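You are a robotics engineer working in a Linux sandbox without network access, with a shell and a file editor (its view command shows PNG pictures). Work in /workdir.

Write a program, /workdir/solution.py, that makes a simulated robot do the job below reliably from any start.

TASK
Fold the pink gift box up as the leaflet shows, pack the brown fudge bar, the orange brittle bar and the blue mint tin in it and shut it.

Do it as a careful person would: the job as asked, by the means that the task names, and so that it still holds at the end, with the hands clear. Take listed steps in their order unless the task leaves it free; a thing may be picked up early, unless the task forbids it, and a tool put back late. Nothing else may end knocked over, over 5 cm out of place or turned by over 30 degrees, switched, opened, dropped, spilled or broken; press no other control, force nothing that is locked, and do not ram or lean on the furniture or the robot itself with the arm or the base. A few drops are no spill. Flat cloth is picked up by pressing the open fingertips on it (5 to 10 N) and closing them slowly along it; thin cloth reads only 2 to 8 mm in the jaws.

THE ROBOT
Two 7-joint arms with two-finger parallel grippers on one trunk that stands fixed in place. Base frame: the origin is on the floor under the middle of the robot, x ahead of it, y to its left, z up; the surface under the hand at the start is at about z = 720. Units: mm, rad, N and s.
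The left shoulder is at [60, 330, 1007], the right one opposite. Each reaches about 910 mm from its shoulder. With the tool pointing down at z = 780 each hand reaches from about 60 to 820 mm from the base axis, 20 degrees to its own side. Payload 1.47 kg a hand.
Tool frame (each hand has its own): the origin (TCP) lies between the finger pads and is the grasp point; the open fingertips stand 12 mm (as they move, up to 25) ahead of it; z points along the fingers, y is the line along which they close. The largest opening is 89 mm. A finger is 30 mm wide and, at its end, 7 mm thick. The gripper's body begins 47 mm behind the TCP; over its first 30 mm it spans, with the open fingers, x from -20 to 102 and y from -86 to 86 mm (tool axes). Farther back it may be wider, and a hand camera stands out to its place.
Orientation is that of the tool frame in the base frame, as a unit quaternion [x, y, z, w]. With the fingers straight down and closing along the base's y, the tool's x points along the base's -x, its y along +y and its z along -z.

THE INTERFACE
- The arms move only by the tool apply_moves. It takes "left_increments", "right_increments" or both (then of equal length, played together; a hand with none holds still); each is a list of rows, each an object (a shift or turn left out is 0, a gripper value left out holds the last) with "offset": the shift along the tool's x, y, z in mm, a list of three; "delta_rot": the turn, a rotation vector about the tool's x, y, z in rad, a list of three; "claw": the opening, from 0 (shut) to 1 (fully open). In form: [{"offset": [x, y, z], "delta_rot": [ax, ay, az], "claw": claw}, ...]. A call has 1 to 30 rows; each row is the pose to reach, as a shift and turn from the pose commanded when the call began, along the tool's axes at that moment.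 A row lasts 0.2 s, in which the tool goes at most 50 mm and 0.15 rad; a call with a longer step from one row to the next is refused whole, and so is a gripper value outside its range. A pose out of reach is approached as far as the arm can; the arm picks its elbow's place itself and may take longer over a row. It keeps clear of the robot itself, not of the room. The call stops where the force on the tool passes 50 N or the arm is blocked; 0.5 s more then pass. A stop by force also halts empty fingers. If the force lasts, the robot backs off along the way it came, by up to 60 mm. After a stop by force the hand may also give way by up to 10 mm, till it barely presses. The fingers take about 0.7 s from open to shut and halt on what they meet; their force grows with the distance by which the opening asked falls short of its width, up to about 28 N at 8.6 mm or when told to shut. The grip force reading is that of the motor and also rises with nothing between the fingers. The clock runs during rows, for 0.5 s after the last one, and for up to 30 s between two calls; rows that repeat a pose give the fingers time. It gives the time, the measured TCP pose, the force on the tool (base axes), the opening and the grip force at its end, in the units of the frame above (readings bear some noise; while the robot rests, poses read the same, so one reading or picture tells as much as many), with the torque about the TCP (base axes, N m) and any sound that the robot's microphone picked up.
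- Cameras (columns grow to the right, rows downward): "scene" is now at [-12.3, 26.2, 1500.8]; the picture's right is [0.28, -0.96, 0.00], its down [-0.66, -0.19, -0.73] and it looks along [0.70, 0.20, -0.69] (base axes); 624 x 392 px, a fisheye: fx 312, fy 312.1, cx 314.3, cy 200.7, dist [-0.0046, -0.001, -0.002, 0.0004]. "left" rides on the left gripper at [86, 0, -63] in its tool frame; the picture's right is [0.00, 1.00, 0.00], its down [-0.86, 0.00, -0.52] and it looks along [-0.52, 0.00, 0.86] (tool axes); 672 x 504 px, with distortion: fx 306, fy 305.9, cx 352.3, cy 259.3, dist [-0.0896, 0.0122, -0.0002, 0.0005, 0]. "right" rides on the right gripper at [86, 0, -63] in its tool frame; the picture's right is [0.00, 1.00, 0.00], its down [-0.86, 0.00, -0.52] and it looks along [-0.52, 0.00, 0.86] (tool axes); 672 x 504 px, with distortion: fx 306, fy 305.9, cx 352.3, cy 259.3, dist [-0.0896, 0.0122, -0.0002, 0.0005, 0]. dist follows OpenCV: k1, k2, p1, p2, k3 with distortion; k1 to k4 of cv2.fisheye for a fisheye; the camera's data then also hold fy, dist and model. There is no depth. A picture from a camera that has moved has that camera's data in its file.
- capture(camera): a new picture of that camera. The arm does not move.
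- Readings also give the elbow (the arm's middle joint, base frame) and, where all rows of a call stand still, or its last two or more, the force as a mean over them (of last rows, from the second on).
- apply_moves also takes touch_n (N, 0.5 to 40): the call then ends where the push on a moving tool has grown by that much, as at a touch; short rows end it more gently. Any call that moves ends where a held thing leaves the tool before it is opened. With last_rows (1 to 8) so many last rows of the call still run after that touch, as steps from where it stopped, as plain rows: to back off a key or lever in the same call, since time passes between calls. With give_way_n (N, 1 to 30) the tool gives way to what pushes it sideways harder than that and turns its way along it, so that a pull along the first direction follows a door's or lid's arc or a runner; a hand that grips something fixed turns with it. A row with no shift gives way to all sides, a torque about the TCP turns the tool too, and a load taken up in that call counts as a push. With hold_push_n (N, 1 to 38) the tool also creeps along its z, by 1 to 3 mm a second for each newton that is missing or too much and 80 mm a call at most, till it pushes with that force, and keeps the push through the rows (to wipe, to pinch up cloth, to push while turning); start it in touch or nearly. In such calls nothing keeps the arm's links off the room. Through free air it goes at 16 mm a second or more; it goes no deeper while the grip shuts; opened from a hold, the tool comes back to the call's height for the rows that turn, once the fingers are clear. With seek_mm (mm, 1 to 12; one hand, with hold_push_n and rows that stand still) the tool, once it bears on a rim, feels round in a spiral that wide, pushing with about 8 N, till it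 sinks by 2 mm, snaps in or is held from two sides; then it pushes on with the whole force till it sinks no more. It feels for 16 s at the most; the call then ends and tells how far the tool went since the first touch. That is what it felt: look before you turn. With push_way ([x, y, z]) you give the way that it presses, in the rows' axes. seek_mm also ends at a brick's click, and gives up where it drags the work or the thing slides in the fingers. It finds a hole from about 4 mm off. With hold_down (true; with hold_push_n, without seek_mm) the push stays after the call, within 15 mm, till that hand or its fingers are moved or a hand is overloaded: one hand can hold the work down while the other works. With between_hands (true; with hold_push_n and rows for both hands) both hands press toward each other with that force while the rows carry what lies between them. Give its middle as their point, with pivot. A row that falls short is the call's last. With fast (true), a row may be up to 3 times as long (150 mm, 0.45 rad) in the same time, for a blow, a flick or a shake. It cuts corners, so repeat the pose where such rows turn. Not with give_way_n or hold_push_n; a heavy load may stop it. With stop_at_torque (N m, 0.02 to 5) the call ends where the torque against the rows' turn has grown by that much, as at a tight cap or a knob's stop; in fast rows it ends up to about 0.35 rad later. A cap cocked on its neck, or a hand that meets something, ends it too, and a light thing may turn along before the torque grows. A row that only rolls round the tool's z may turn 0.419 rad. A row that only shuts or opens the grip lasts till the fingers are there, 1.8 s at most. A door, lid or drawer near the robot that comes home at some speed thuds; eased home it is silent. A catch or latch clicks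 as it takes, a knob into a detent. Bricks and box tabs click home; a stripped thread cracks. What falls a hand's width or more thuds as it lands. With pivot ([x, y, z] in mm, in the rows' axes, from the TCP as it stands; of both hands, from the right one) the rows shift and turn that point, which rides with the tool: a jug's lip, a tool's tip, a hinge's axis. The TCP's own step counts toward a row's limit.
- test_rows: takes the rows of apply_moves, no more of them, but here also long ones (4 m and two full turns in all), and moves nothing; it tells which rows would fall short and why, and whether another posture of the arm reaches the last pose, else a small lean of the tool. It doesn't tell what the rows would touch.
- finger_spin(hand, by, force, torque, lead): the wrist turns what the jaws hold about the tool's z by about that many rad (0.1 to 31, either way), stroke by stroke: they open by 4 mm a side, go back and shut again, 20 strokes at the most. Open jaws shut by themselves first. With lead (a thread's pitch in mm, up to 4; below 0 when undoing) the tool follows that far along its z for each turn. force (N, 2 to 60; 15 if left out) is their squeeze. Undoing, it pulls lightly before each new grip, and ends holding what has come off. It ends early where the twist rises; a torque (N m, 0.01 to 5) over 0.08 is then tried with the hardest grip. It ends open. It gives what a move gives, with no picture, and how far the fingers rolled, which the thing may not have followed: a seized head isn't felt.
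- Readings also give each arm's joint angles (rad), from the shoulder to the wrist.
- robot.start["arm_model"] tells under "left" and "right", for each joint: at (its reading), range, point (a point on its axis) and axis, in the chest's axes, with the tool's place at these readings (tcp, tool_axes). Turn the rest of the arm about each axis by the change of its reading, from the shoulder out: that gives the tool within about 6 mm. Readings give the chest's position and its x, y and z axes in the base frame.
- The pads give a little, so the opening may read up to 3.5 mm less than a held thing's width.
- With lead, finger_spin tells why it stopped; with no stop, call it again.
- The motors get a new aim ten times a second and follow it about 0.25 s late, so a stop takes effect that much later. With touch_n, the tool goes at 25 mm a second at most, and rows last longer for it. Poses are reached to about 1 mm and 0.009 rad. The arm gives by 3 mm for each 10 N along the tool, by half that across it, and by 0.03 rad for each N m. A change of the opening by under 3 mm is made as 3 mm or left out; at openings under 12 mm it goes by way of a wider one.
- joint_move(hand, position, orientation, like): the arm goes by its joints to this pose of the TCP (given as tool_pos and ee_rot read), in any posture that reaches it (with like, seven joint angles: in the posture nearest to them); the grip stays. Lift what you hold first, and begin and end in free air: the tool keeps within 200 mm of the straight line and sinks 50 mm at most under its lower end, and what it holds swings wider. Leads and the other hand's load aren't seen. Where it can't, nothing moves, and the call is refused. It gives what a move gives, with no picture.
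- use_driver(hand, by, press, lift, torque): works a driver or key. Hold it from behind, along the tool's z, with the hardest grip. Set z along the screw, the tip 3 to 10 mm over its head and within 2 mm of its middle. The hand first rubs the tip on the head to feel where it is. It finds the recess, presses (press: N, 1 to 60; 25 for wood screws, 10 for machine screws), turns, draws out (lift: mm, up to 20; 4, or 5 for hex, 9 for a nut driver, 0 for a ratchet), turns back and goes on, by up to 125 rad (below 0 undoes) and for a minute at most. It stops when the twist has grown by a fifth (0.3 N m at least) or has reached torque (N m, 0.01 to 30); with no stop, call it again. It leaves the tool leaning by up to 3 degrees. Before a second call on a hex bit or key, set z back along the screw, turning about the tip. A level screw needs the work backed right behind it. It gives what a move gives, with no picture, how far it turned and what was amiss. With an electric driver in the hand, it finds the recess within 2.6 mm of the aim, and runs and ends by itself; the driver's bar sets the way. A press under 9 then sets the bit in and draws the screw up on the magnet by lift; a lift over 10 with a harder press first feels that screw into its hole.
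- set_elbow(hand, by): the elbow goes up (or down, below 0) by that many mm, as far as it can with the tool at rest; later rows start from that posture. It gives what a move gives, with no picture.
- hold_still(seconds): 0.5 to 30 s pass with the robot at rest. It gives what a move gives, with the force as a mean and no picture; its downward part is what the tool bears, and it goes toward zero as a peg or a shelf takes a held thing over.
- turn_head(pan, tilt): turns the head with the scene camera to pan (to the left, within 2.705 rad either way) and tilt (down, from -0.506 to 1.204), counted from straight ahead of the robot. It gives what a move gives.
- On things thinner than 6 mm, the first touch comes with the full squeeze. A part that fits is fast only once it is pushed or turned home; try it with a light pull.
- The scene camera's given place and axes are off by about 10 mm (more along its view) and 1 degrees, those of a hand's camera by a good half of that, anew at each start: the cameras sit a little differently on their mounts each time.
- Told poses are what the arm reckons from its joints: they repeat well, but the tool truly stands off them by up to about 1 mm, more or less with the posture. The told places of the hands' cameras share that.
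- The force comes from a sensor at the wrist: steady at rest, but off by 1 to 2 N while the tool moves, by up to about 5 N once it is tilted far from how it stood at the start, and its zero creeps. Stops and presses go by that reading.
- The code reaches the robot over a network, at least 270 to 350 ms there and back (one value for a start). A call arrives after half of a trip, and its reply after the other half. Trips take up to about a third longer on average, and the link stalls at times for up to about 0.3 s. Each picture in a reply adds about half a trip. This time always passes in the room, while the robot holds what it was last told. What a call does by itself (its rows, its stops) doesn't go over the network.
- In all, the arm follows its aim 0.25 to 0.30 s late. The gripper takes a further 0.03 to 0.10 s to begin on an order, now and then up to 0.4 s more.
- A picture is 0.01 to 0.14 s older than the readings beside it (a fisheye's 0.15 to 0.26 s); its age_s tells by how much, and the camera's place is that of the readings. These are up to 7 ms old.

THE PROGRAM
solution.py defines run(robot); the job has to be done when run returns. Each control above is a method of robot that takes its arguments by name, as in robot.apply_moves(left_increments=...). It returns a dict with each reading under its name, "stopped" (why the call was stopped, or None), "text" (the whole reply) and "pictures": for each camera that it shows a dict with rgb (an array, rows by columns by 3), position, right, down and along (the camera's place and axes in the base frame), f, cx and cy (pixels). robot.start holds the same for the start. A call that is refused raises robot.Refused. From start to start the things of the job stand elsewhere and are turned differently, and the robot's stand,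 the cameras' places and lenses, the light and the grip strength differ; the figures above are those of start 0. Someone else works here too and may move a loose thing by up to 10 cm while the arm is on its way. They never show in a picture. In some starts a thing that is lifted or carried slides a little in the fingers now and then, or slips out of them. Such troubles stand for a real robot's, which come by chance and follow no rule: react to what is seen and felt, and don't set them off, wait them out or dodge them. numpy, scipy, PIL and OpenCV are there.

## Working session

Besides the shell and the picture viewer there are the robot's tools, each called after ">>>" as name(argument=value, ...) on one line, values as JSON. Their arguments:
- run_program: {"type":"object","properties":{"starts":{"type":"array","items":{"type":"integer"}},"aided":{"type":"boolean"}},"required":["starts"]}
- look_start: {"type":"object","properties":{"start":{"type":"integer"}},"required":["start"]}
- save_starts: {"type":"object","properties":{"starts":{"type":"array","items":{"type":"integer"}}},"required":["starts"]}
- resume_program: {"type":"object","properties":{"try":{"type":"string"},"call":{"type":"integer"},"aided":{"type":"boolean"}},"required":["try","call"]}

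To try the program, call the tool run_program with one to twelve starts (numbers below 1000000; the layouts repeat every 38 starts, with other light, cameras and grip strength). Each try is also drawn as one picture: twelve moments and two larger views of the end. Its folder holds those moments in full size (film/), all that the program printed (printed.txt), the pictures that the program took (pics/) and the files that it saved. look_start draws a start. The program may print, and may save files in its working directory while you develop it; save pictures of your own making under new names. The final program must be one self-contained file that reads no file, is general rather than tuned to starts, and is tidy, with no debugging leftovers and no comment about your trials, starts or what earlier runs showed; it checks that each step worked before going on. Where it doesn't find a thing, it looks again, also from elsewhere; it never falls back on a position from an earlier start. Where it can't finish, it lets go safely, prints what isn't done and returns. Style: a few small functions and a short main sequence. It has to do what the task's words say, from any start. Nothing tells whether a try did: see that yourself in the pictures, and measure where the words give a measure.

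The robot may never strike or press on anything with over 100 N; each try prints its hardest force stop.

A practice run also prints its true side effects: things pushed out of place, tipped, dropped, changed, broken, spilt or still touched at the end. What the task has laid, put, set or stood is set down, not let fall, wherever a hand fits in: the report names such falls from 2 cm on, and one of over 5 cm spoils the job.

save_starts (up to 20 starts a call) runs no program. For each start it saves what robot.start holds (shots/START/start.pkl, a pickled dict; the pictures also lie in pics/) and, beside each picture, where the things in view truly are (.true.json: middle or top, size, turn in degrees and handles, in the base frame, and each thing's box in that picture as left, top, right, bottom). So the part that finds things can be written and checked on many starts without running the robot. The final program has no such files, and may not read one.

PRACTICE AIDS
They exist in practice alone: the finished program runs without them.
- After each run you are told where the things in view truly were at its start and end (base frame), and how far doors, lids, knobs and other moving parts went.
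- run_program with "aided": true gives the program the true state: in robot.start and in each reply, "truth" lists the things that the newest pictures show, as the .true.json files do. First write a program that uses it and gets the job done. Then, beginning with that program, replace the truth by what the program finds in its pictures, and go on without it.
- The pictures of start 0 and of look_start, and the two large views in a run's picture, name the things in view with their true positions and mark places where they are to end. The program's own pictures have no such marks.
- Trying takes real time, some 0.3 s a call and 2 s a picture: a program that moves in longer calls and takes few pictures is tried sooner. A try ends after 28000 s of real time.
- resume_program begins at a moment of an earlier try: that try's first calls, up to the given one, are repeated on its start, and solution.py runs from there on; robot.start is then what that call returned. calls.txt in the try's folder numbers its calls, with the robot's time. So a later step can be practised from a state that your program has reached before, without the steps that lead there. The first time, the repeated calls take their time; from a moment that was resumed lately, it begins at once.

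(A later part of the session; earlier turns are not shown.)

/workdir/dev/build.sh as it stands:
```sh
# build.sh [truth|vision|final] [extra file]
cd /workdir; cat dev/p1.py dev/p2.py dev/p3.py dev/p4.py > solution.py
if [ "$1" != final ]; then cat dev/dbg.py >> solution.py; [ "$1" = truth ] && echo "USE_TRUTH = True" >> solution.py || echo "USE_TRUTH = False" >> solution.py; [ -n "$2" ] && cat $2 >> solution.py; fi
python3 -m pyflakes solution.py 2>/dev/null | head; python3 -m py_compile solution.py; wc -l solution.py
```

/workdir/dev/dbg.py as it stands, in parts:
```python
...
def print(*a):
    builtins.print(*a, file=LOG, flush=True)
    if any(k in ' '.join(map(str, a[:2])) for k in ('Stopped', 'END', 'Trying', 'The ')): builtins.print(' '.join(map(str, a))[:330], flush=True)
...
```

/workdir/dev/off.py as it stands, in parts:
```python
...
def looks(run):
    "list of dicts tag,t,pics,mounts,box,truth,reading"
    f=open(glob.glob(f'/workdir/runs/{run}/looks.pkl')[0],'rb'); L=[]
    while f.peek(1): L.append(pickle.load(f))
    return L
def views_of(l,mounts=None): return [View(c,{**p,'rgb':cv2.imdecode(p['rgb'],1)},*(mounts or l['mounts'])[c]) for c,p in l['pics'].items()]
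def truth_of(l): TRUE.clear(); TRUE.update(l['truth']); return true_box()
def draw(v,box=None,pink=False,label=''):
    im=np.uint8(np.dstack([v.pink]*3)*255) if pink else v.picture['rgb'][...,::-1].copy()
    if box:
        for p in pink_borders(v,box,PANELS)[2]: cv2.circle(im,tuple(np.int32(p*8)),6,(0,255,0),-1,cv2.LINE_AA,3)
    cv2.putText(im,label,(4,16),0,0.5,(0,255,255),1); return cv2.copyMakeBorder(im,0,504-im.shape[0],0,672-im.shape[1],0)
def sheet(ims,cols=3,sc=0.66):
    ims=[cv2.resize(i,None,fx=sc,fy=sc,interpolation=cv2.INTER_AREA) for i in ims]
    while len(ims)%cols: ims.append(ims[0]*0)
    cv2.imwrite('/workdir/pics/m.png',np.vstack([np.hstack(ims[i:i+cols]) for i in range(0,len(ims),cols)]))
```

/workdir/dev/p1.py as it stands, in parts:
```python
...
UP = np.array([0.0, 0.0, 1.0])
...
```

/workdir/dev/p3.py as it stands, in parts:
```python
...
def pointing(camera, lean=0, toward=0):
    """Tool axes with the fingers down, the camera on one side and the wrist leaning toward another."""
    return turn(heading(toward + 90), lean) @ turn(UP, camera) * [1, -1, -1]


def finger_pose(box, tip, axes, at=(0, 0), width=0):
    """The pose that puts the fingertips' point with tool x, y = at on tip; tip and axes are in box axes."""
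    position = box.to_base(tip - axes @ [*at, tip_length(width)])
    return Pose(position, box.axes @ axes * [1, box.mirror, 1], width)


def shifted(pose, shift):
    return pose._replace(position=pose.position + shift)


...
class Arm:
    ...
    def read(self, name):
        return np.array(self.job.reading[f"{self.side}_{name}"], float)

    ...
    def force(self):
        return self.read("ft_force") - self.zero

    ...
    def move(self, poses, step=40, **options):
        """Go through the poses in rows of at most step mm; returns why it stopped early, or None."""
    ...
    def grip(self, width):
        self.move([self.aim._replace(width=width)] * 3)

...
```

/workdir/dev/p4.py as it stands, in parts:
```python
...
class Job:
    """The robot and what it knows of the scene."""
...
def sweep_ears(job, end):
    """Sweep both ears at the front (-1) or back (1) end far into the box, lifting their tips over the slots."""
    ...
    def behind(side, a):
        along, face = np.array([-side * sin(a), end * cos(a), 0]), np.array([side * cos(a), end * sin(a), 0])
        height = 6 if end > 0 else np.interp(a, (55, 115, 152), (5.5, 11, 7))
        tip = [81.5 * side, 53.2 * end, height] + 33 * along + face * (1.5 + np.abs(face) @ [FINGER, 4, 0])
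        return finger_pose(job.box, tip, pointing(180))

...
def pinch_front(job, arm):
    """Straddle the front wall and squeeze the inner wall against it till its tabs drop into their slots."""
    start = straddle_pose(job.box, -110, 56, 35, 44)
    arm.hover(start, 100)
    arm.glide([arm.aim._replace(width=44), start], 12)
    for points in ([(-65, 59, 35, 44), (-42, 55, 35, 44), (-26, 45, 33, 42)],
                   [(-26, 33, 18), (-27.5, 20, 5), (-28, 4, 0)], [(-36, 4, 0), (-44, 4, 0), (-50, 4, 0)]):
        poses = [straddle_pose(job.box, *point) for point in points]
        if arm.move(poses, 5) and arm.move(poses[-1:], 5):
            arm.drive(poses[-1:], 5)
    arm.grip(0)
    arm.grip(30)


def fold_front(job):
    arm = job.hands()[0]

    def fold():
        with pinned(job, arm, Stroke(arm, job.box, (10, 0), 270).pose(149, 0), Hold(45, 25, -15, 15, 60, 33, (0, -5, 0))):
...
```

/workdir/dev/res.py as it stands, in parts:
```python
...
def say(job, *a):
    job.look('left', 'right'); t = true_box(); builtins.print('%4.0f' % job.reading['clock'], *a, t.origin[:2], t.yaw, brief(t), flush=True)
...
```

>>> resume_program(try="042_start2", call=239, aided=true)

```text
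start 2: the program ran to its end; ended at 830 s after 174 calls; force stops 1, the hardest at 50 N; side effects: none; picture: runs/043_start2/film.png
truly, at the start (base frame, mm): pink gift box middle [508.0, -210.0, 721.0], turned -53.0 degrees; brown fudge bar middle [355.0, 10.0, 728.0], turned -108.0 degrees; pink gift box inside top [510.0, -209.0, 723.0], turned -53.0 degrees; orange brittle bar middle [309.0, -195.0, 728.0], turned 133.0 degrees; blue mint tin middle [717.0, -335.0, 728.0], turned 149.0 degrees; pink gift box left back ear middle [509.0, -84.0, 721.0], turned to 0.0 degrees (shut 90.0, open 0.0); pink gift box left lid wing middle [574.0, -48.0, 721.0], turned to 0.0 degrees (shut 90.0, open 0.0); pink gift box left side middle [448.0, -129.0, 721.0], turned to -0.0 degrees (shut 90.0, open 0.0); pink gift box lid middle [627.0, -122.0, 721.0], turned to 0.0 degrees (shut 90.0, open 0.0); pink gift box back wall middle [570.0, -165.0, 721.0], turned to 0.0 degrees (shut 90.0, open 0.0); pink gift box lid flap middle [680.0, -83.0, 721.0], turned to 0.0 degrees (shut 90.0, open 0.0); pink gift box inner wall middle [411.0, -282.0, 721.0], turned to 0.0 degrees (shut 90.0, open 0.0); pink gift box left front ear middle [386.0, -175.0, 721.0], turned to -0.0 degrees (shut 90.0, open 0.0); pink gift box wall top middle [429.0, -269.0, 721.0], turned to -0.0 degrees (shut 90.0, open 0.0); pink gift box front wall middle [447.0, -255.0, 721.0], turned to -0.0 degrees (shut 90.0, open 0.0); pink gift box right front ear middle [506.0, -337.0, 721.0], turned to -0.0 degrees (shut 90.0, open 0.0)
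truly, at the end (base frame, mm): pink gift box middle [543.0, 39.0, 721.0], turned 7.0 degrees; brown fudge bar middle [290.0, 110.0, 728.0], turned -30.0 degrees; pink gift box inside top [543.0, 41.0, 723.0], turned 7.0 degrees; orange brittle bar middle [330.0, 239.0, 728.0], turned -90.0 degrees; blue mint tin middle [717.0, -335.0, 728.0], turned 149.0 degrees; pink gift box left lid wing middle [436.0, 177.0, 722.0], turned to 0.2 degrees (shut 90.0, open 0.0); pink gift box lid flap middle [519.0, 252.0, 722.0], turned to 0.1 degrees (shut 90.0, open 0.0); pink gift box lid middle [527.0, 185.0, 722.0], turned to -0.0 degrees (shut 90.0, open 0.0); pink gift box left back ear middle [479.0, 85.0, 741.0], turned to 90.4 degrees (shut 90.0, open 0.0); pink gift box back wall middle [535.0, 115.0, 722.0], turned to 0.0 degrees (shut 90.0, open 0.0); pink gift box left side middle [463.0, 30.0, 741.0], turned to 90.7 degrees (shut 90.0, open 0.0); pink gift box right lid wing middle [617.0, 198.0, 722.0], turned to 0.1 degrees (shut 90.0, open 0.0); pink gift box right back ear middle [596.0, 99.0, 741.0], turned to 88.5 degrees (shut 90.0, open 0.0); pink gift box wall top middle [550.0, -14.0, 761.0], turned to 78.5 degrees (shut 90.0, open 0.0); pink gift box front wall middle [550.0, -17.0, 741.0], turned to 89.4 degrees (shut 90.0, open 0.0); pink gift box inner wall middle [549.0, -10.0, 743.0], turned to 100.3 degrees (shut 90.0, open 0.0)
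truly, parts that move: pink gift box left back ear turns from 90 (shut) to 0 (open) degrees: 0 at the start, -74.2 to 155.6 on the way, 90.4 at the end; pink gift box left lid wing turns from 90 (shut) to 0 (open) degrees: 0 at the start, 0 to 0.2 on the way, 0.2 at the end; pink gift box left side turns from 90 (shut) to 0 (open) degrees: -0 at the start, -0 to 159.1 on the way, 90.7 at the end; pink gift box lid turns from 90 (shut) to 0 (open) degrees: 0 at the start, 0 to 0.2 on the way, -0 at the end; pink gift box back wall turns from 90 (shut) to 0 (open) degrees: 0 at the start, -0.3 to 1 on the way, 0 at the end; pink gift box lid flap turns from 90 (shut) to 0 (open) degrees: 0 at the start, 0 to 0.1 on the way, 0.1 at the end; pink gift box inner wall turns from 90 (shut) to 0 (open) degrees: 0 at the start, 0 to 108.9 on the way, 100.3 at the end; pink gift box left front ear turns from 90 (shut) to 0 (open) degrees: -0 at the start, -74.3 to 157.9 on the way, 89.5 at the end
 717 ears [543.  41.] 7.0 ns=87 nfe=88 nbe=90 fs=88 ffe=81 fbe=88
 771 rolled [545.  40.] 7.0 front=51 top=56 inner=18 ns=91 nfe=89 nbe=90 fs=91 ffe=87 fbe=88
 783 [-43.2 -45.3  34.1] F [-0.9 -3.3  1.9] w41.4/2
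["right joints allow a turn about the tool's z of: [3.491, -3.84]", 'stops so far: 1, the hardest at 50 N']
 783 [545.  40.] 7.0 front=86 top=68 inner=21 ns=91 nfe=89 nbe=90 fs=91 ffe=89 fbe=88
 788 [-45.6 -45.7   9.1] F [-1.9 -3.9  6.2] w31.4/4
["right joints allow a turn about the tool's z of: [3.142, -3.84]", 'stops so far: 1, the hardest at 50 N']
 788 [545.  40.] 7.0 front=91 top=98 inner=43 ns=91 nfe=90 nbe=90 fs=91 ffe=90 fbe=88
 790 [-45.6 -51.4   8.8] F [-5.9  1.8  2.8] w20.7/20
["right joints allow a turn about the tool's z of: [3.142, -3.84]", 'stops so far: 1, the hardest at 50 N']
 790 [545.  40.] 7.0 front=88 top=93 inner=66 ns=91 nfe=90 nbe=90 fs=91 ffe=89 fbe=88
 792 [-45.4 -51.9   8.8] F [-4.5  0.9  2.4] w20.4/19
 794 up [-45.2 -52.2   8.8] F [-3.9  0.6  0.8] w20.4/18
 794 [545.  40.] 7.0 front=88 top=91 inner=68 ns=91 nfe=90 nbe=90 fs=91 ffe=89 fbe=88
 796 up [-45.  -52.6   8.9] F [-4.   0.7 -0.6] w20.4/18
 796 [545.  39.] 7.0 front=88 top=90 inner=70 ns=91 nfe=90 nbe=90 fs=91 ffe=89 fbe=88
 799 up [-44.2 -54.8   9.2] F [-5.  -0.2 -2.7] w18.1/20
 799 [545.  39.] 7.0 front=88 top=83 inner=81 ns=91 nfe=90 nbe=90 fs=91 ffe=90 fbe=88
 801 up [-43.6 -56.    9.3] F [-5.7 -0.6 -5.5] w16.6/17
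 801 [544.  38.] 7.0 front=89 top=78 inner=90 ns=91 nfe=90 nbe=90 fs=91 ffe=90 fbe=88
 804 up [-43.4 -58.9   9.9] F [-5.1 -3.6 -7. ] w9.6/12
 804 [544.  38.] 7.0 front=90 top=71 inner=109 ns=91 nfe=90 nbe=90 fs=91 ffe=90 fbe=88
 807 [-43.  -58.9  10.4] F [-0.2 -0.  -0.3] w29.6/0
The box is folded, packed and shut.
 829 END front=89 top=78 inner=100 ns=91 nfe=90 nbe=90 fs=91 ffe=90 fbe=88 [242 101   0]53 [187 224   0]-7 [-127 -392    0]83
```

```bash
cd /workdir; cat > /tmp/a.py <<'E'
exec(open('/workdir/dev/off.py').read())
L=looks('042_start0')
ims=[]
for l in L:
    if 'stand_back' in l['tag'] and round(l['t']) in (362,420,621,866):
        t=truth_of(l)
        ims+=[draw(v,t,label='%d %s'%(l['t'],v.camera)) for v in views_of(l)]
sheet(ims,3,0.7)
E
python3 /tmp/a.py
```

```text
(no output)
```

View /workdir/pics/m.png

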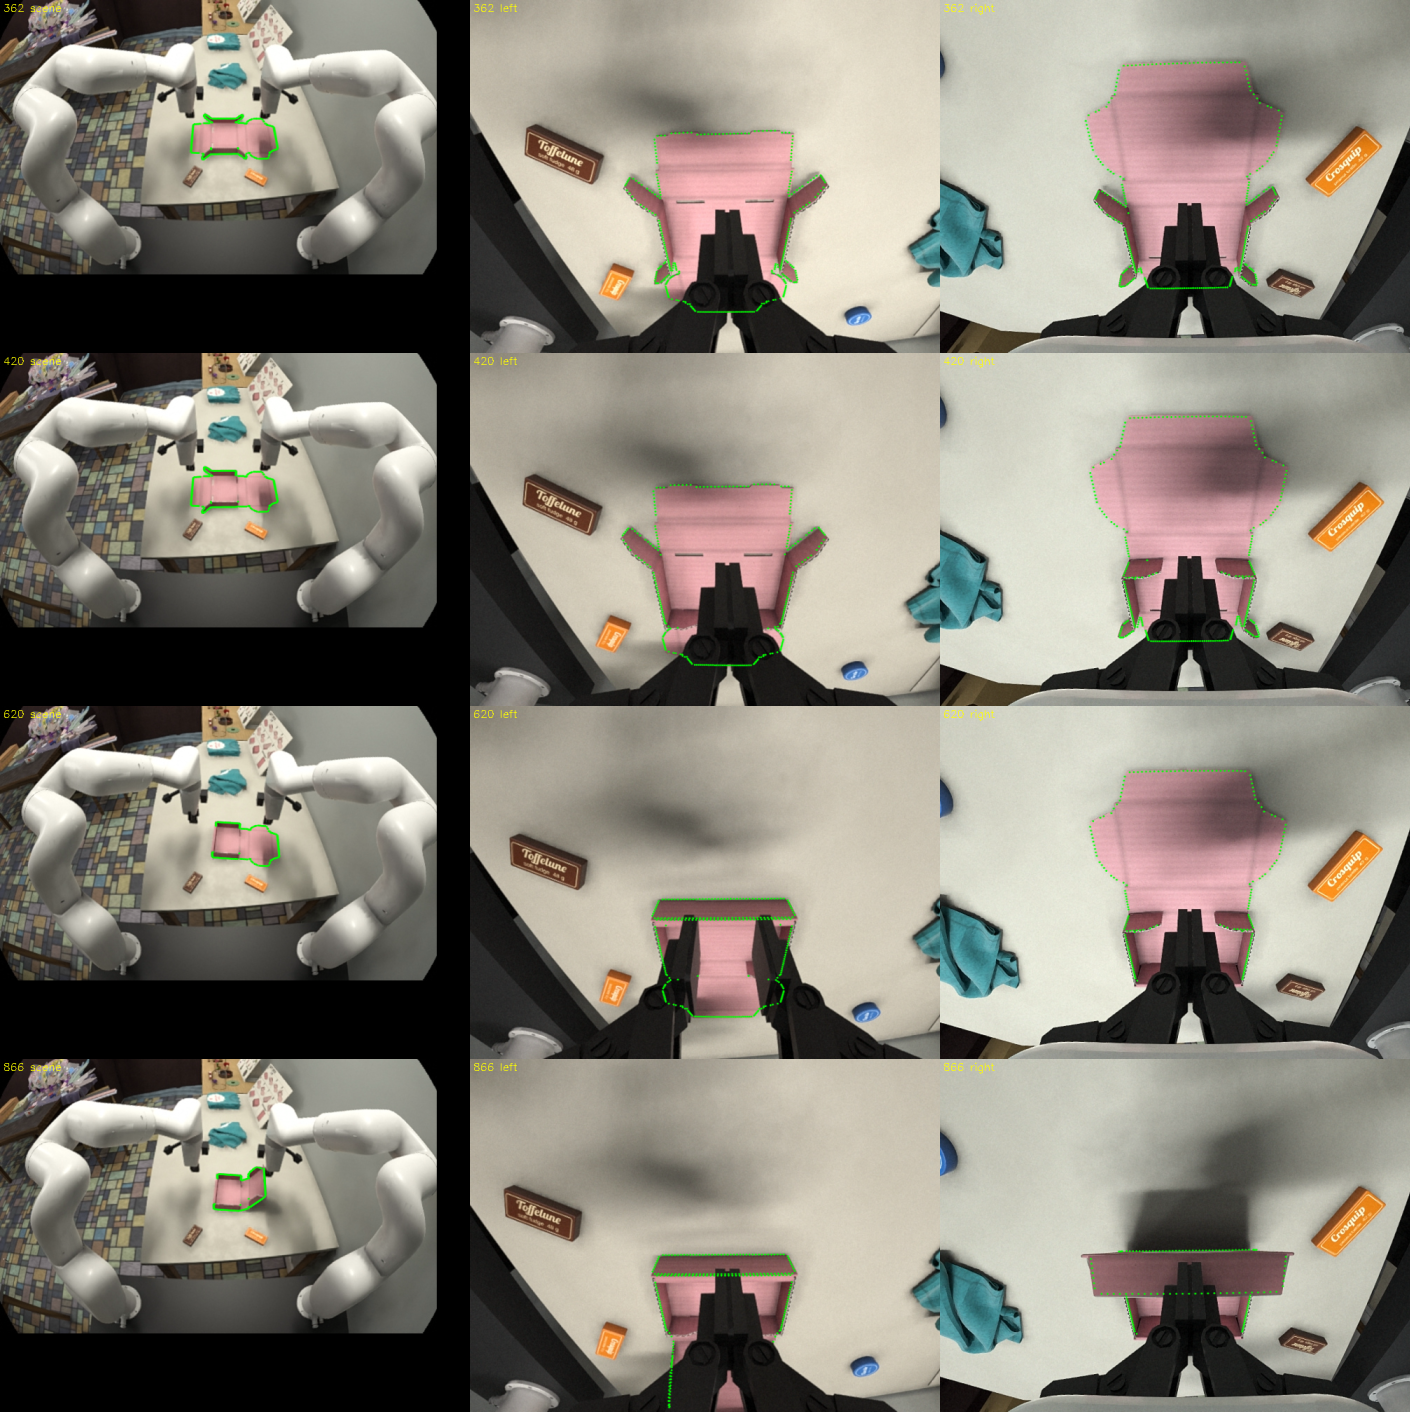

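```bash
cd /workdir && cut -c1-150 runs/043_start2/log.txt | grep stand_back; grep "run/fold_ears/sweep_ears\|click" runs/043_start2/trace.txt | sed 's/ q\[.*//'; grep -n "ear" runs/02[4-8]_start1/printed.txt | head -12 | cut -c1-220
```

```text
 564 fold_ears/stand_back [532.  17.] -2.0 err [-0.6 -0.9] 0.2 seen nbe=91 fbe=90 | true ns=89 nfe=-42 nbe=91 fs=89 ffe=-44 fbe=88
 615 fold_ears/stand_back [539.  29.] 3.0 err [ 0.6 -0.9] -0.3 seen nfe=79 ffe=49 | true ns=87 nfe=82 nbe=90 fs=92 ffe=51 fbe=88
 666 fold_ears/stand_back [543.  41.] 7.0 err [-0.7 -0.7] 0.1 seen nfe=84 ffe=52 | true ns=87 nfe=86 nbe=90 fs=92 ffe=53 fbe=88
 717 fold_ears/stand_back [543.  41.] 7.0 err [-0.6 -0.5] 0.2 seen nfe=85 ffe=79 | true ns=87 nfe=88 nbe=90 fs=88 ffe=81 fbe=88
 823 fold_front/stand_back [543.  39.] 7.0 err [-1.3 -0.9] -0.3 seen front=121 top=26 inner=108 | true front=89 top=78 inner=100 ns=91 nfe=90 nbe=90 f
 537   run/fold_ears/sweep_ears l [66.  32.3  6.4] F[-0.7  0.2 -0.5] w0.0/18  
 550   run/fold_ears/sweep_ears l [-35.5  31.4   5.6] F[ 0.6 -0.  -0.1] w0.0/19  
 590   run/fold_ears/sweep_ears r [ 66.4 -31.    7.5] F[-0.  -0.3 -0.1] w0.0/18  
 600   run/fold_ears/sweep_ears r [-43.8 -45.7   8. ] F[ -5.  -15.6   3. ] w0.0/18  
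 641   run/fold_ears/sweep_ears r [ 66.2 -32.5   6.5] F[-0.8 -0.5 -0.7] w0.0/18  
 651   run/fold_ears/sweep_ears r [-43.6 -46.6   9.3] F[ -5.6 -15.3   4.6] w0.0/18  
 692   run/fold_ears/sweep_ears r [ 66.2 -31.7   6.7] F[-0.9 -0.4  0. ] w0.0/18  
 703   run/fold_ears/sweep_ears r [-35.6 -30.5   6.5] F[ 0.1  0.1 -0.1] w0.0/18  
runs/024_start1/printed.txt:12:  T [537.0, -35.0, 721.0] 179.0 0 lbear=-68 lfear=-69 lside=159
runs/024_start1/printed.txt:13:  T [537.0, -35.0, 721.0] 179.0 0 lbear=-35 lfear=-35 lside=88
runs/024_start1/printed.txt:14:  T [535.0, -31.0, 722.0] 179.0 0 lfear=-35 lside=88
runs/024_start1/printed.txt:18:  T [538.0, -33.0, 721.0] 179.0 0 lbear=-35 lside=88 rside=47
runs/024_start1/printed.txt:19:  T [538.0, -33.0, 721.0] 179.0 0 lbear=-35 lside=88 rside=20
runs/024_start1/printed.txt:21:  T [538.0, -33.0, 721.0] 179.0 0 lbear=-35 lside=88 rside=58
runs/024_start1/printed.txt:24:  T [538.0, -33.0, 721.0] 179.0 0 lbear=-35 lside=88 rbear=-71 rfear=-71 rside=159
runs/024_start1/printed.txt:25:  T [538.0, -33.0, 721.0] 179.0 0 lbear=-35 lfear=-35 lside=88 rbear=-34 rfear=-34 rside=84
runs/024_start1/printed.txt:26:  T [529.0, -29.0, 722.0] -180.0 0 lbear=-35 lfear=-35 lside=88 rfear=-34 rside=84
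runs/024_start1/printed.txt:29:  T [529.0, -29.0, 722.0] 180.0 0 lbear=-35 lside=88 rbear=151 rfear=-34 rside=82
runs/024_start1/printed.txt:30:  T [529.0, -29.0, 722.0] 180.0 0 lbear=-35 lside=88 rbear=81 rfear=-34 rside=81
runs/024_start1/printed.txt:32:  T [529.0, -29.0, 722.0] 180.0 0 lbear=150 lfear=-35 lside=86 rbear=81 rfear=-34 rside=81
```

```bash
cd /workdir && python3 - <<'E'
s=open('/workdir/dev/p4.py').read()
s=s.replace('''        height = 6 if end > 0 else np.interp(a, (55, 115, 152), (5.5, 11, 7))
''','''        lean = np.interp(a, (-30, 45, 110, 152), (0, 30, 30, 0)) * (end < 0)
        height = 6 + np.interp(a, (-30, 55, 110, 152), (0, 1.5, 6, 1)) * (end < 0)
''')
s=s.replace("return finger_pose(job.box, tip, pointing(180))","return finger_pose(job.box, tip, pointing(180, lean, 270))")
s=s.replace('''    arm.grip(0)
    arm.grip(30)
''','''    arm.grip(0)
    for _ in range(10):
        if arm.read("width") > 12:
            arm.move([shifted(arm.aim, 2.5 * UP * (arm.force()[2] > -9))] * 3)
    locked = 6 < arm.read("width") <= 12
    arm.grip(30)
    return locked
''')
open('/workdir/dev/p4.py','w').write(s)
E
cat > dev/x.py <<'E'
RUN='042_start2'
exec(open('/workdir/dev/res.py').read())
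def a(job):
    sweep_ears(job,-1); say(job,'ears'); raise SystemExit
def run(robot):
    job=Job(robot)
    sweep_ears(job,-1); say(job,'ears')
E
bash dev/build.sh truth dev/x.py
```

```text
1427 solution.py
```

>>> resume_program(try="042_start2", call=239, aided=true)

```text
start 2: the program ran to its end; ended at 553 s after 23 calls; force stops 0; side effects: gift box lid is still touched; picture: runs/044_start2/film.png
truly, at the start (base frame, mm): pink gift box middle [508.0, -210.0, 721.0], turned -53.0 degrees; brown fudge bar middle [355.0, 10.0, 728.0], turned -108.0 degrees; pink gift box inside top [510.0, -209.0, 723.0], turned -53.0 degrees; orange brittle bar middle [309.0, -195.0, 728.0], turned 133.0 degrees; blue mint tin middle [717.0, -335.0, 728.0], turned 149.0 degrees; pink gift box left back ear middle [509.0, -84.0, 721.0], turned to 0.0 degrees (shut 90.0, open 0.0); pink gift box left lid wing middle [574.0, -48.0, 721.0], turned to 0.0 degrees (shut 90.0, open 0.0); pink gift box left side middle [448.0, -129.0, 721.0], turned to -0.0 degrees (shut 90.0, open 0.0); pink gift box lid middle [627.0, -122.0, 721.0], turned to 0.0 degrees (shut 90.0, open 0.0); pink gift box back wall middle [570.0, -165.0, 721.0], turned to 0.0 degrees (shut 90.0, open 0.0); pink gift box lid flap middle [680.0, -83.0, 721.0], turned to 0.0 degrees (shut 90.0, open 0.0); pink gift box inner wall middle [411.0, -282.0, 721.0], turned to 0.0 degrees (shut 90.0, open 0.0); pink gift box left front ear middle [386.0, -175.0, 721.0], turned to -0.0 degrees (shut 90.0, open 0.0); pink gift box wall top middle [429.0, -269.0, 721.0], turned to -0.0 degrees (shut 90.0, open 0.0); pink gift box front wall middle [447.0, -255.0, 721.0], turned to -0.0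 degrees (shut 90.0, open 0.0); pink gift box right front ear middle [506.0, -337.0, 721.0], turned to -0.0 degrees (shut 90.0, open 0.0)
truly, at the end (base frame, mm): pink gift box middle [531.0, 16.0, 722.0], turned -2.0 degrees; brown fudge bar middle [290.0, 110.0, 728.0], turned -30.0 degrees; pink gift box inside top [531.0, 18.0, 723.0], turned -2.0 degrees; orange brittle bar middle [330.0, 239.0, 728.0], turned -90.0 degrees; blue mint tin middle [717.0, -335.0, 728.0], turned 149.0 degrees; pink gift box back wall middle [534.0, 93.0, 721.0], turned to -0.0 degrees (shut 90.0, open 0.0); pink gift box lid middle [536.0, 164.0, 721.0], turned to 0.0 degrees (shut 90.0, open 0.0); pink gift box right front ear middle [588.0, -43.0, 742.0], turned to 80.3 degrees (shut 90.0, open 0.0); pink gift box right back ear middle [593.0, 70.0, 742.0], turned to 84.9 degrees (shut 90.0, open 0.0); pink gift box left back ear middle [472.0, 73.0, 743.0], turned to 86.7 degrees (shut 90.0, open 0.0); pink gift box wall top middle [528.0, -83.0, 722.0], turned to 0.2 degrees (shut 90.0, open 0.0); pink gift box front wall middle [529.0, -60.0, 722.0], turned to 0.1 degrees (shut 90.0, open 0.0); pink gift box right lid wing middle [627.0, 163.0, 722.0], turned to 0.1 degrees (shut 90.0, open 0.0); pink gift box left lid wing middle [445.0, 169.0, 722.0], turned to 0.1 degrees (shut 90.0, open 0.0); pink gift box inner wall middle [527.0, -105.0, 722.0], turned to 0.0 degrees (shut 90.0, open 0.0); pink gift box lid flap middle [538.0, 230.0, 722.0], turned to 0.0 degrees (shut 90.0, open 0.0)
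truly, parts that move: pink gift box left back ear turns from 90 (shut) to 0 (open) degrees: 0 at the start, 0 to 86.7 on the way, 86.7 at the end; pink gift box left lid wing turns from 90 (shut) to 0 (open) degrees: 0 at the start, 0 to 0.1 on the way, 0.1 at the end; pink gift box left side turns from 90 (shut) to 0 (open) degrees: -0 at the start, -0 to 89.3 on the way, 85 at the end; pink gift box lid turns from 90 (shut) to 0 (open) degrees: 0 at the start, 0 to 0.2 on the way, 0 at the end; pink gift box back wall turns from 90 (shut) to 0 (open) degrees: 0 at the start, -0.3 to 0 on the way, -0 at the end; pink gift box lid flap turns from 90 (shut) to 0 (open) degrees: 0 at the start, 0 to 0 on the way, 0 at the end; pink gift box inner wall turns from 90 (shut) to 0 (open) degrees: 0 at the start, 0 to 0 on the way, 0 at the end; pink gift box left front ear turns from 90 (shut) to 0 (open) degrees: -0 at the start, -41.8 to 156.4 on the way, 82.6 at the end
 552 ears [531.  16.] -2.0 ns=85 nfe=83 nbe=87 fs=87 ffe=80 fbe=85
```

```bash
cd /workdir
cat > /tmp/a.py <<'E'
exec(open('/workdir/dev/off.py').read())
L=looks('042_start2')
ims=[]
for l in L:
    if l['t']>1090 and ('overviews' not in l['tag']) and 'close_lid' not in l['tag']:
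        t=truth_of(l)
        ims+=[draw(v,t if l['t']>1200 else None,label='%d %s %s'%(l['t'],v.camera,l['tag'][-20:])) for v in views_of(l) if v.camera!='scene' or l['t']>1300]
print(len(ims)); sheet(ims[:16],4,0.55)
E
python3 /tmp/a.py
```

```text
19
```

View /workdir/pics/m.png

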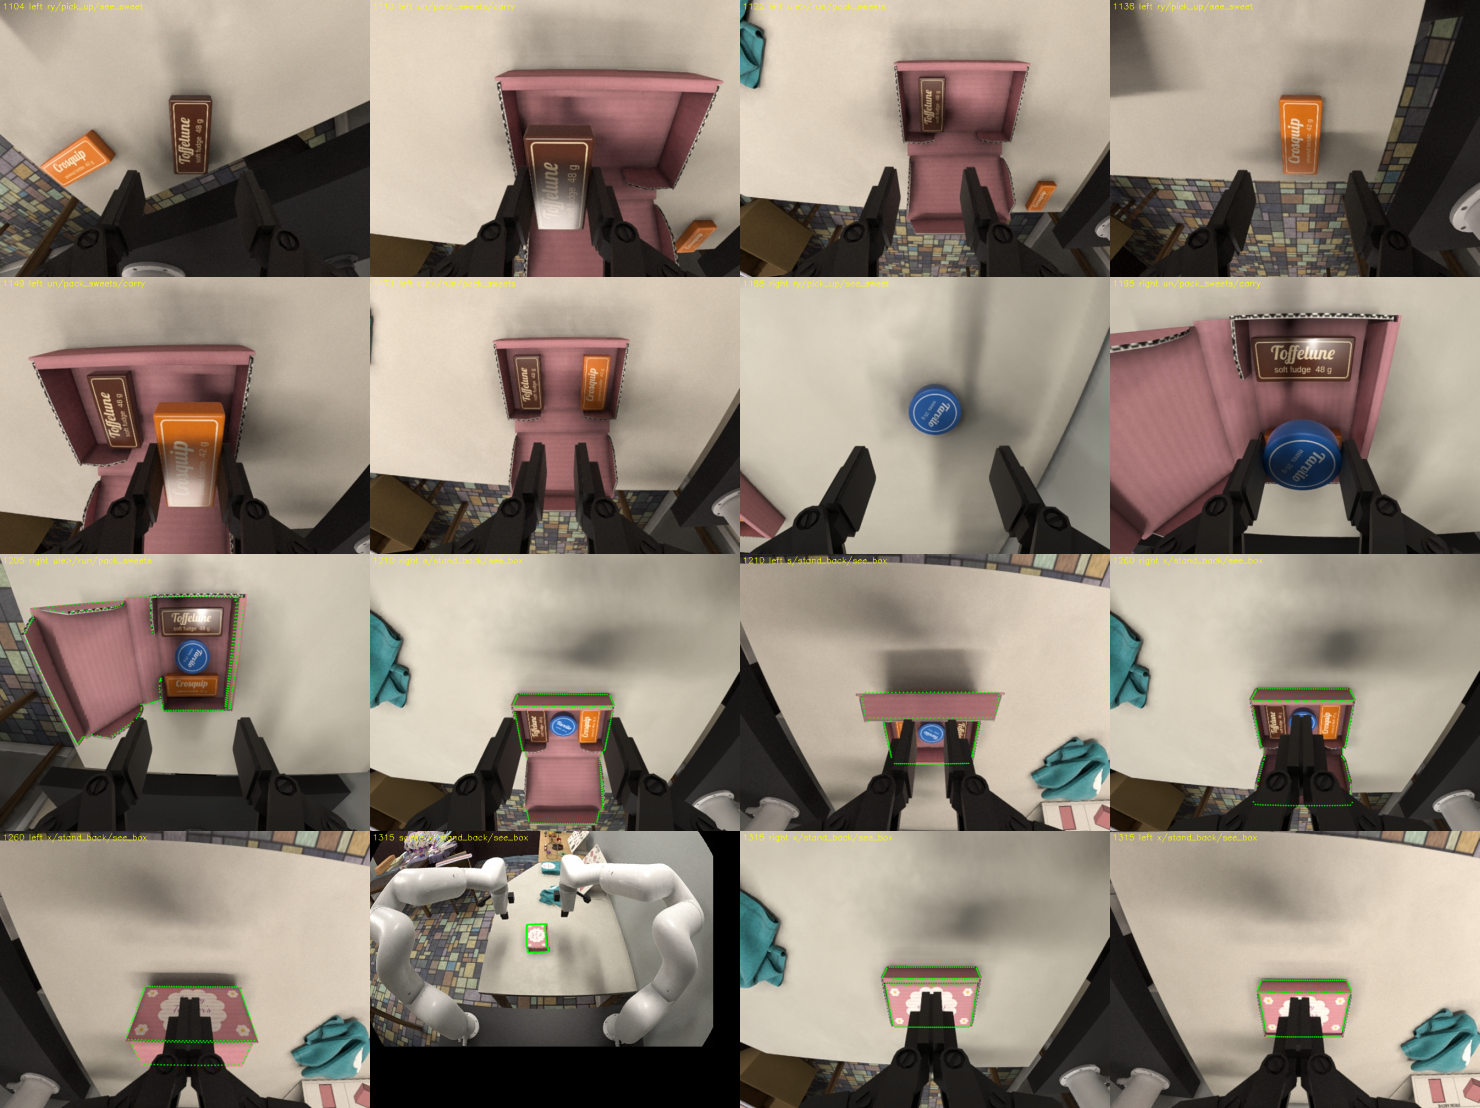

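```bash
cd /workdir && t(){ awk -v a=$2 -v b=$3 '$1>=a && $1<=b' runs/$1/trace.txt | sed 's/ q\[.*//; s/; the commanded pose is now the measured one//; s/w0.0\/[0-9]*//; s/shut_box\///; s/run\///' | cut -c1-170; echo; }; t 042_start2 1216 1252; t 042_start2 1268 1305; t 042_start0 1005 1046; t 042_start21 1039 1076;  grep -n "def ridge" -A45 dev/t_shut.py | head -60
```

```text
1218   close_lid/glide/glide r [ -0.8 -76.1  89.9] F[-0.   0.1  0.2]   
1220   press/descend/glide r [  0.1 -46.6  53.1] F[-0.3  0.3 -0.1]   
1222   close_lid/press/touch r [  0.1 -46.9  47.1] F[-0.1 -0.5  0.7]  touch 
1223   close_lid/press/push r [ -0.8 -46.   46.8] F[ 3.9 -1.6 11.5]   
1225   close_lid/glide/glide l [ -0.8 195.   58.3] F[0.  0.  0.3]   
1227   close_lid l [  0.3 119.3  56. ] F[-0.3  0.1 -0.6]   
1229   close_lid l [-0.1 51.7 56.8] F[-1.8  2.2  1.3]   
1231   close_lid l [ 0.5 42.1 55.4] F[-0.2  5.1  1.4]   
1233   close_lid/push l [ 0.4 39.3 53.3] F[ 6.6  8.  16.4]   
1235   close_lid/glide r [  0.5 -76.8  59.2] F[0.3 0.  0.1]   
1237   close_lid/roll_lid/push l [-1.6 34.7 49.5] F[ 4.2  5.6 17.8]   
1239   close_lid r [ -0.7 -61.6  78.8] F[ 0.1 -0.5 -0.3]   
1242   close_lid r [ -0.7 -45.9  62. ] F[ 0.2 -5.4  1.4]   
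1244   close_lid/roll_lid/push l [-1.8 33.9 48.6] F[ 5.6  6.8 20. ]   
1245   close_lid/roll_lid/push l [-2.2 34.2 48.4] F[ 4.3  6.4 19. ]   
1247   close_lid r [ -0.4 -66.6  71.5] F[ 0.  -0.3 -0.2]   
1248   close_lid/glide r [   0.  -111.9  101.5] F[-0.6 -0.2 -0.3]   
1250   close_lid/roll_lid/push l [-2.6 33.4 47.4] F[ 4.9  7.7 20.9]   
1252   close_lid/roll_lid/push l [-2.5 33.5 47.5] F[ 3.6  6.6 19.4]   

1270   close_lid/glide/glide r [  0.3 -74.8  90.1] F[0.4 0.9 0.3]   
1272   press/descend/glide r [  0.1 -46.6  52.2] F[-0.1 -0.  -0.4]   
1274   close_lid/press/touch r [ -0.1 -47.3  46.6] F[-0.1 -0.9  0.2]  touch 
1276   close_lid/press/push r [ -1.2 -46.4  46.1] F[ 3.7 -1.9 12.9]   
1277   close_lid/glide/glide l [  0.3 195.1  58. ] F[-0.6 -0.   0.1]   
1280   close_lid l [ -0.3 119.5  55. ] F[0.1 0.2 0.2]   
1283   close_lid l [-1.3 52.5 56.2] F[1.1 0.9 0.5]   
1285   close_lid l [-1.2 40.  55.9] F[0.5 1.4 0.8]   
1287   close_lid/push l [-1.1 38.6 54.5] F[ 6.8  5.3 16.1]   
1289   close_lid/glide r [  0.2 -77.6  59.6] F[-0.4  0.2  0.1]   
1291   close_lid/roll_lid/push l [-3.5 34.9 50.2] F[ 5.2  4.2 17.3]   
1293   close_lid r [ -0.1 -61.5  77.9] F[ 0.3 -0.3  0. ]   
1296   close_lid r [ -0.1 -44.1  60.9] F[ 1.2 -5.1  1.3]   
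1298   close_lid/roll_lid/push l [-4.  34.5 49.1] F[ 4.7  4.8 16.9]   
1299   close_lid/roll_lid/push l [-3.9 34.3 48.7] F[ 5.4  5.6 19.5]   
1301   close_lid r [  0.3 -67.2  71. ] F[ 0.3 -0.3 -0.1]   
1302   close_lid/glide r [   0.7 -112.2  100.9] F[-0.2 -0.4  0.1]   
1304   close_lid/roll_lid/push l [-4.5 32.7 43.7] F[ 5.3  4.4 19.3]   

1008   close_lid/glide/glide l [  0.3 -75.3  90. ] F[0.1 0.4 0.6]   
1011   press/descend/glide l [ -0.7 -46.6  52.9] F[-0.1 -0.1 -0.1]   
1013   close_lid/press/touch l [ -0.4 -46.9  47.9] F[ 0.  -0.2  0.4]  touch 
1014   close_lid/press/push l [ -1.6 -46.6  47.5] F[ 3.9 -1.6 12.2]   
1016   close_lid/glide/glide r [  0.3 195.7  57.6] F[ 0.5 -0.2  0.1]   
1019   close_lid r [  0.4 120.6  57.3] F[-0.6  0.3  0.3]   
1021   close_lid r [-0.8 52.4 58.3] F[-0.9  1.9  2.4]   
1023   close_lid r [-0.2 42.6 56.5] F[-0.8  4.4  1.4]   
1026   close_lid/push r [-0.5 39.  53.5] F[ 7.1  8.6 17.5]   
1027   close_lid/glide l [ -0.1 -76.8  60.5] F[0.1 0.2 0. ]   
1030   close_lid/roll_lid/push r [-2.8 34.1 49.5] F[ 4.3  4.8 19.8]   
1032   close_lid l [ -0.  -61.4  77.3] F[ 0.1 -0.2  0.2]   
1035   close_lid l [ -0.6 -45.3  60.9] F[ 0.3 -5.2  1.5]   
1037   close_lid/roll_lid/push r [-3.4 33.4 48.5] F[ 3.   6.  18.7]   
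1038   close_lid/roll_lid/push r [-3.5 33.4 48. ] F[ 3.1  6.3 18.9]   
1040   close_lid l [ -0.2 -67.5  70.7] F[ 0.4 -0.2  0.2]   
1042   close_lid/glide l [   0.4 -112.4  100.6] F[ 0.4 -0.2  0.1]   
1043   close_lid/roll_lid/push r [-3.9 31.7 43.3] F[ 2.2  4.6 17.7]   
1045   close_lid/roll_lid/push r [-3.9 31.3 40.7] F[ 1.3  3.8 17.1]   

1041   close_lid/glide/glide l [ -0.5 -74.8  89.7] F[ 0.5  0.3 -0.1]   
1043   press/descend/glide l [  0.1 -47.   52.5] F[-0.3 -0.2 -0.2]   
1045   close_lid/press/touch l [  0.2 -47.2  47. ] F[-0.  -0.1  0.1]  touch 
1046   close_lid/press/push l [ -0.3 -46.   46.8] F[ 4.5 -3.3 12.5]   
1048   close_lid/glide/glide r [  0.4 195.1  58.1] F[ 0.1 -0.3  0.9]   
1050   close_lid r [ -0.  119.8  55.8] F[-0.4  0.5 -1.3]   
1053   close_lid r [-0.2 52.3 56.7] F[-0.1  1.7  1.6]   
1054   close_lid r [ 0.2 43.3 55.8] F[0.5 5.5 0.7]   
1057   close_lid/push r [-0.5 39.9 53.2] F[ 6.6  5.9 16.5]   
1058   close_lid/glide l [  0.3 -77.1  59.1] F[-0.1 -0.2  0.1]   
1060   close_lid/roll_lid/push r [-2.9 36.2 48.8] F[ 5.6  4.6 20.2]   
1063   close_lid l [  0.3 -61.7  78.1] F[0.4 0.2 0.2]   
1066   close_lid l [ -0.7 -44.7  60.3] F[-0.  -4.7  0.7]   
1067   close_lid/roll_lid/push r [-3.5 35.5 47.8] F[ 3.5  5.5 18.6]   
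1069   close_lid/roll_lid/push r [-3.6 35.4 47.2] F[ 3.9  5.3 18.8]   
1071   close_lid l [ -0.2 -67.5  70.8] F[ 0.2  0.2 -0.1]   
1072   close_lid/glide l [   0.6 -112.9  101.1] F[ 0.5  0.  -0.4]   
1074   close_lid/roll_lid/push r [-4.2 33.8 43.2] F[ 3.4  4.1 18.7]   
1076   close_lid/roll_lid/push r [-4.3 33.4 40.1] F[ 2.1  3.7 17.9]   

2:def ridge(B,e,s=22,dz=0,b=90):
3-    y,z=chain(56.7,1,(39,s),(b,90-e),1.5)
4-    return B.tool((0,y,z+dz),down(90,e,90),(-15,0))
5-def shut(b,B):
6-    R=down(270,30,270); press(b,'left',*B.tool((0,-47,48.5),R,(-15,0)),12,hold=True); show(b,B,'left',(-15,0))
7-    h='right'; R=down(90,35,90); at=(-15,0)
8-    T=lambda y,z: B.tool((0,y,z),R,at)
9-    travel(b,h,*T(185,58),0,high=880)
10-    b.path(h,[T(110,56)],step=30); b.path(h,[T(52,56)],step=8)
11-    b.path(h,[ridge(B,35,dz=1.5)],step=4); show(b,B,h,at); b.truth(h)
12-    way=lambda: pdir(b.cmd[h][1],B.R@[0,-S(12),-C(12)])
13-    b.path(h,[b.cmd[h]]*8,hold_push_n=18,push_way=way(),hold_down=True); show(b,B,h,at); b.truth(h)
14-    p,Q=b.cmd['left']; b.go('left',p+B.R@[0,-30,20],step=10); b.sync('left')
15-    def roll(e):
16-        p,Q=b.cmd[h]; c=p+Q@[7,0,tiplen(0)]; R=B.R@down(90,e,90)
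17-        e0=np.degrees(np.arccos(-Q[2,2]))
18-        pts=[]
19-        for a in np.linspace(e0,e,int(abs(e-e0)/2.5)+2)[1:]:
20-            R=B.R@down(90,a,90); pts.append((c-R@[7,0,tiplen(0)],R))
21-        b.path(h,pts+pts[-1:],hold_push_n=18,push_way=way(),hold_down=True); show(b,B,h,at); b.truth(h)
22-    roll(23)
23-    H=chain(56.7,1,(39,103),(90,67),0)
24-    L=lambda y,z: B.tool((0,y,z),down(270,10,270),(-15,0))
25-    A=lambda el,a: L(H[0]-a*C(el)-1.5*S(el),H[1]-a*S(el)+1.5*C(el))
26-    b.path('left',[L(-85,90),A(10,24)],step=10); show(b,B,'left',at); b.truth('left')
27-    for pts in ([(25,24),(40,23),(55,22)],[(70,21),(82,20)]):
28-        b.path('left',[A(*p) for p in pts],step=4); show(b,B,'left',at); b.truth('left')
29-    roll(18); show(b,B,'left',at); roll(14); show(b,B,'left',at)
30-    p,Q=b.cmd['left']; b.go('left',p+B.R@[0,-25,10],step=6); b.go('left',p+B.R@[0,-70,40]); b.truth(h)
31-    roll(6); roll(-2)
32-    for dz in (7,4,4,6,10,20,40): letgo(b,h,dz); show(b,B,h,at); b.truth(h)
33-def run(robot):
34-    b=Bot(robot)
35-    B=boxof(b.truth('right'))
36-    h='right'; T=lambda y,z: B.tool((0,y,z),down(90),(15,0))
37-    travel(b,h,*T(186,24),0,high=800)
38-    b.path(h,[T(198.6+24*C(a)-1.5*S(a),2+24*S(a)+1.5*C(a)) for a in (100,85,70,55,40,25,12)],step=5); show(b,B,h,(15,0)); b.truth(h)
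39-    b.path(h,[T(198.6+24*C(a)-1.5*S(a),2+24*S(a)+1.5*C(a)) for a in (40,55,70,90)]+[T(190,60)],step=8); b.sync(h); b.truth(h)
40-    backup(b,B)
41-    letgo(b,'left',60); B=boxof(b.truth('left'))
42-    shut(b,B)
43-    robot.hold_still(seconds=10); b.truth('right')
```

```bash
cd /workdir && for s in 0 2 21 30; do grep -h -A1 "holding/press/push" runs/042_start$s/trace.txt | grep -B1 "crease/holding\|fold/holding\|lift_lid/holding" | grep -o "F\[[^]]*\]" | tr -s ' ' | tr '\n' ' '; echo; done
```

```text
F[10.9 -8.4 30.1] F[ 6.1 0. 34.4] F[ 8.9 -6. 26.6] F[-3.5 1.3 32.9] F[ 9.5 8.6 30.6] F[ 0.6 3.4 32.4] F[ 8.3 -6.9 24.4] F[ 7.4 -3.2 33. ] F[ 6. -4.9 21.5] F[-1.6 -0.5 31.4] F[ 7.3 -5.3 22.5] F[ 4.9 -7.4 32.6] F[ 9.4 -5.7 23.7] F[-1.1 -0.5 24.2] 
F[10.9 -8. 31.8] F[ 4.3 0.9 33.5] F[10.4 -6.6 27.1] F[-2.8 1.1 32.6] F[11. 8.5 29.8] F[ 0.8 4.1 33.4] F[10.6 8.7 29.7] F[ 0.3 3.4 32.8] F[ 9.7 8. 30.1] F[ 0.8 4.1 32.5] F[ 8.8 -6.2 24.4] F[ 5.6 -2.8 32.5] F[ 7.2 -5.4 20.5] F[-2.5 0.2 32.2] F[ 6.4 -5.1 21.7] F[ 5.1 -7.6 33.5] F[ 9. -5. 23.4] F[ 0.3 -0.8 24.8] 
F[10.3 -6.8 28.9] F[ 4.8 0. 33.6] F[ 9.7 -5.7 26.1] F[-2.4 2.1 33.6] F[11.4 5.1 31.2] F[ 0.7 2.8 33.4] F[ 5.7 -7. 21.2] F[ 7.2 -5. 33. ] F[ 6.1 -6.2 19.9] F[ 0. -0.4 1.3] F[ 5. -5.5 19.3] F[ 0.1 -3.6 31.8] F[ 5.1 -6.7 20.1] F[ 3. -7.9 32.3] F[ 6.9 -6.6 22.9] F[ 2.1 -2.7 25.9] 
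F[10.9 -7.7 30.2] F[ 4. 1.7 32.1] F[10.3 -6. 27.2] F[-3.2 1.5 32.8] F[10.5 5.7 30.7] F[ 1.4 4.8 32.4] F[ 6.9 -7.8 23.9] F[ 7. -2.8 32.1] F[ 6.8 -6.9 22.6] F[-2. 0. 31.7] F[ 5.9 -6.3 22.2] F[ 5.5 -9.1 32.7] F[ 8.3 -6.6 23.9] F[-0.2 -1.3 25.5] 
```

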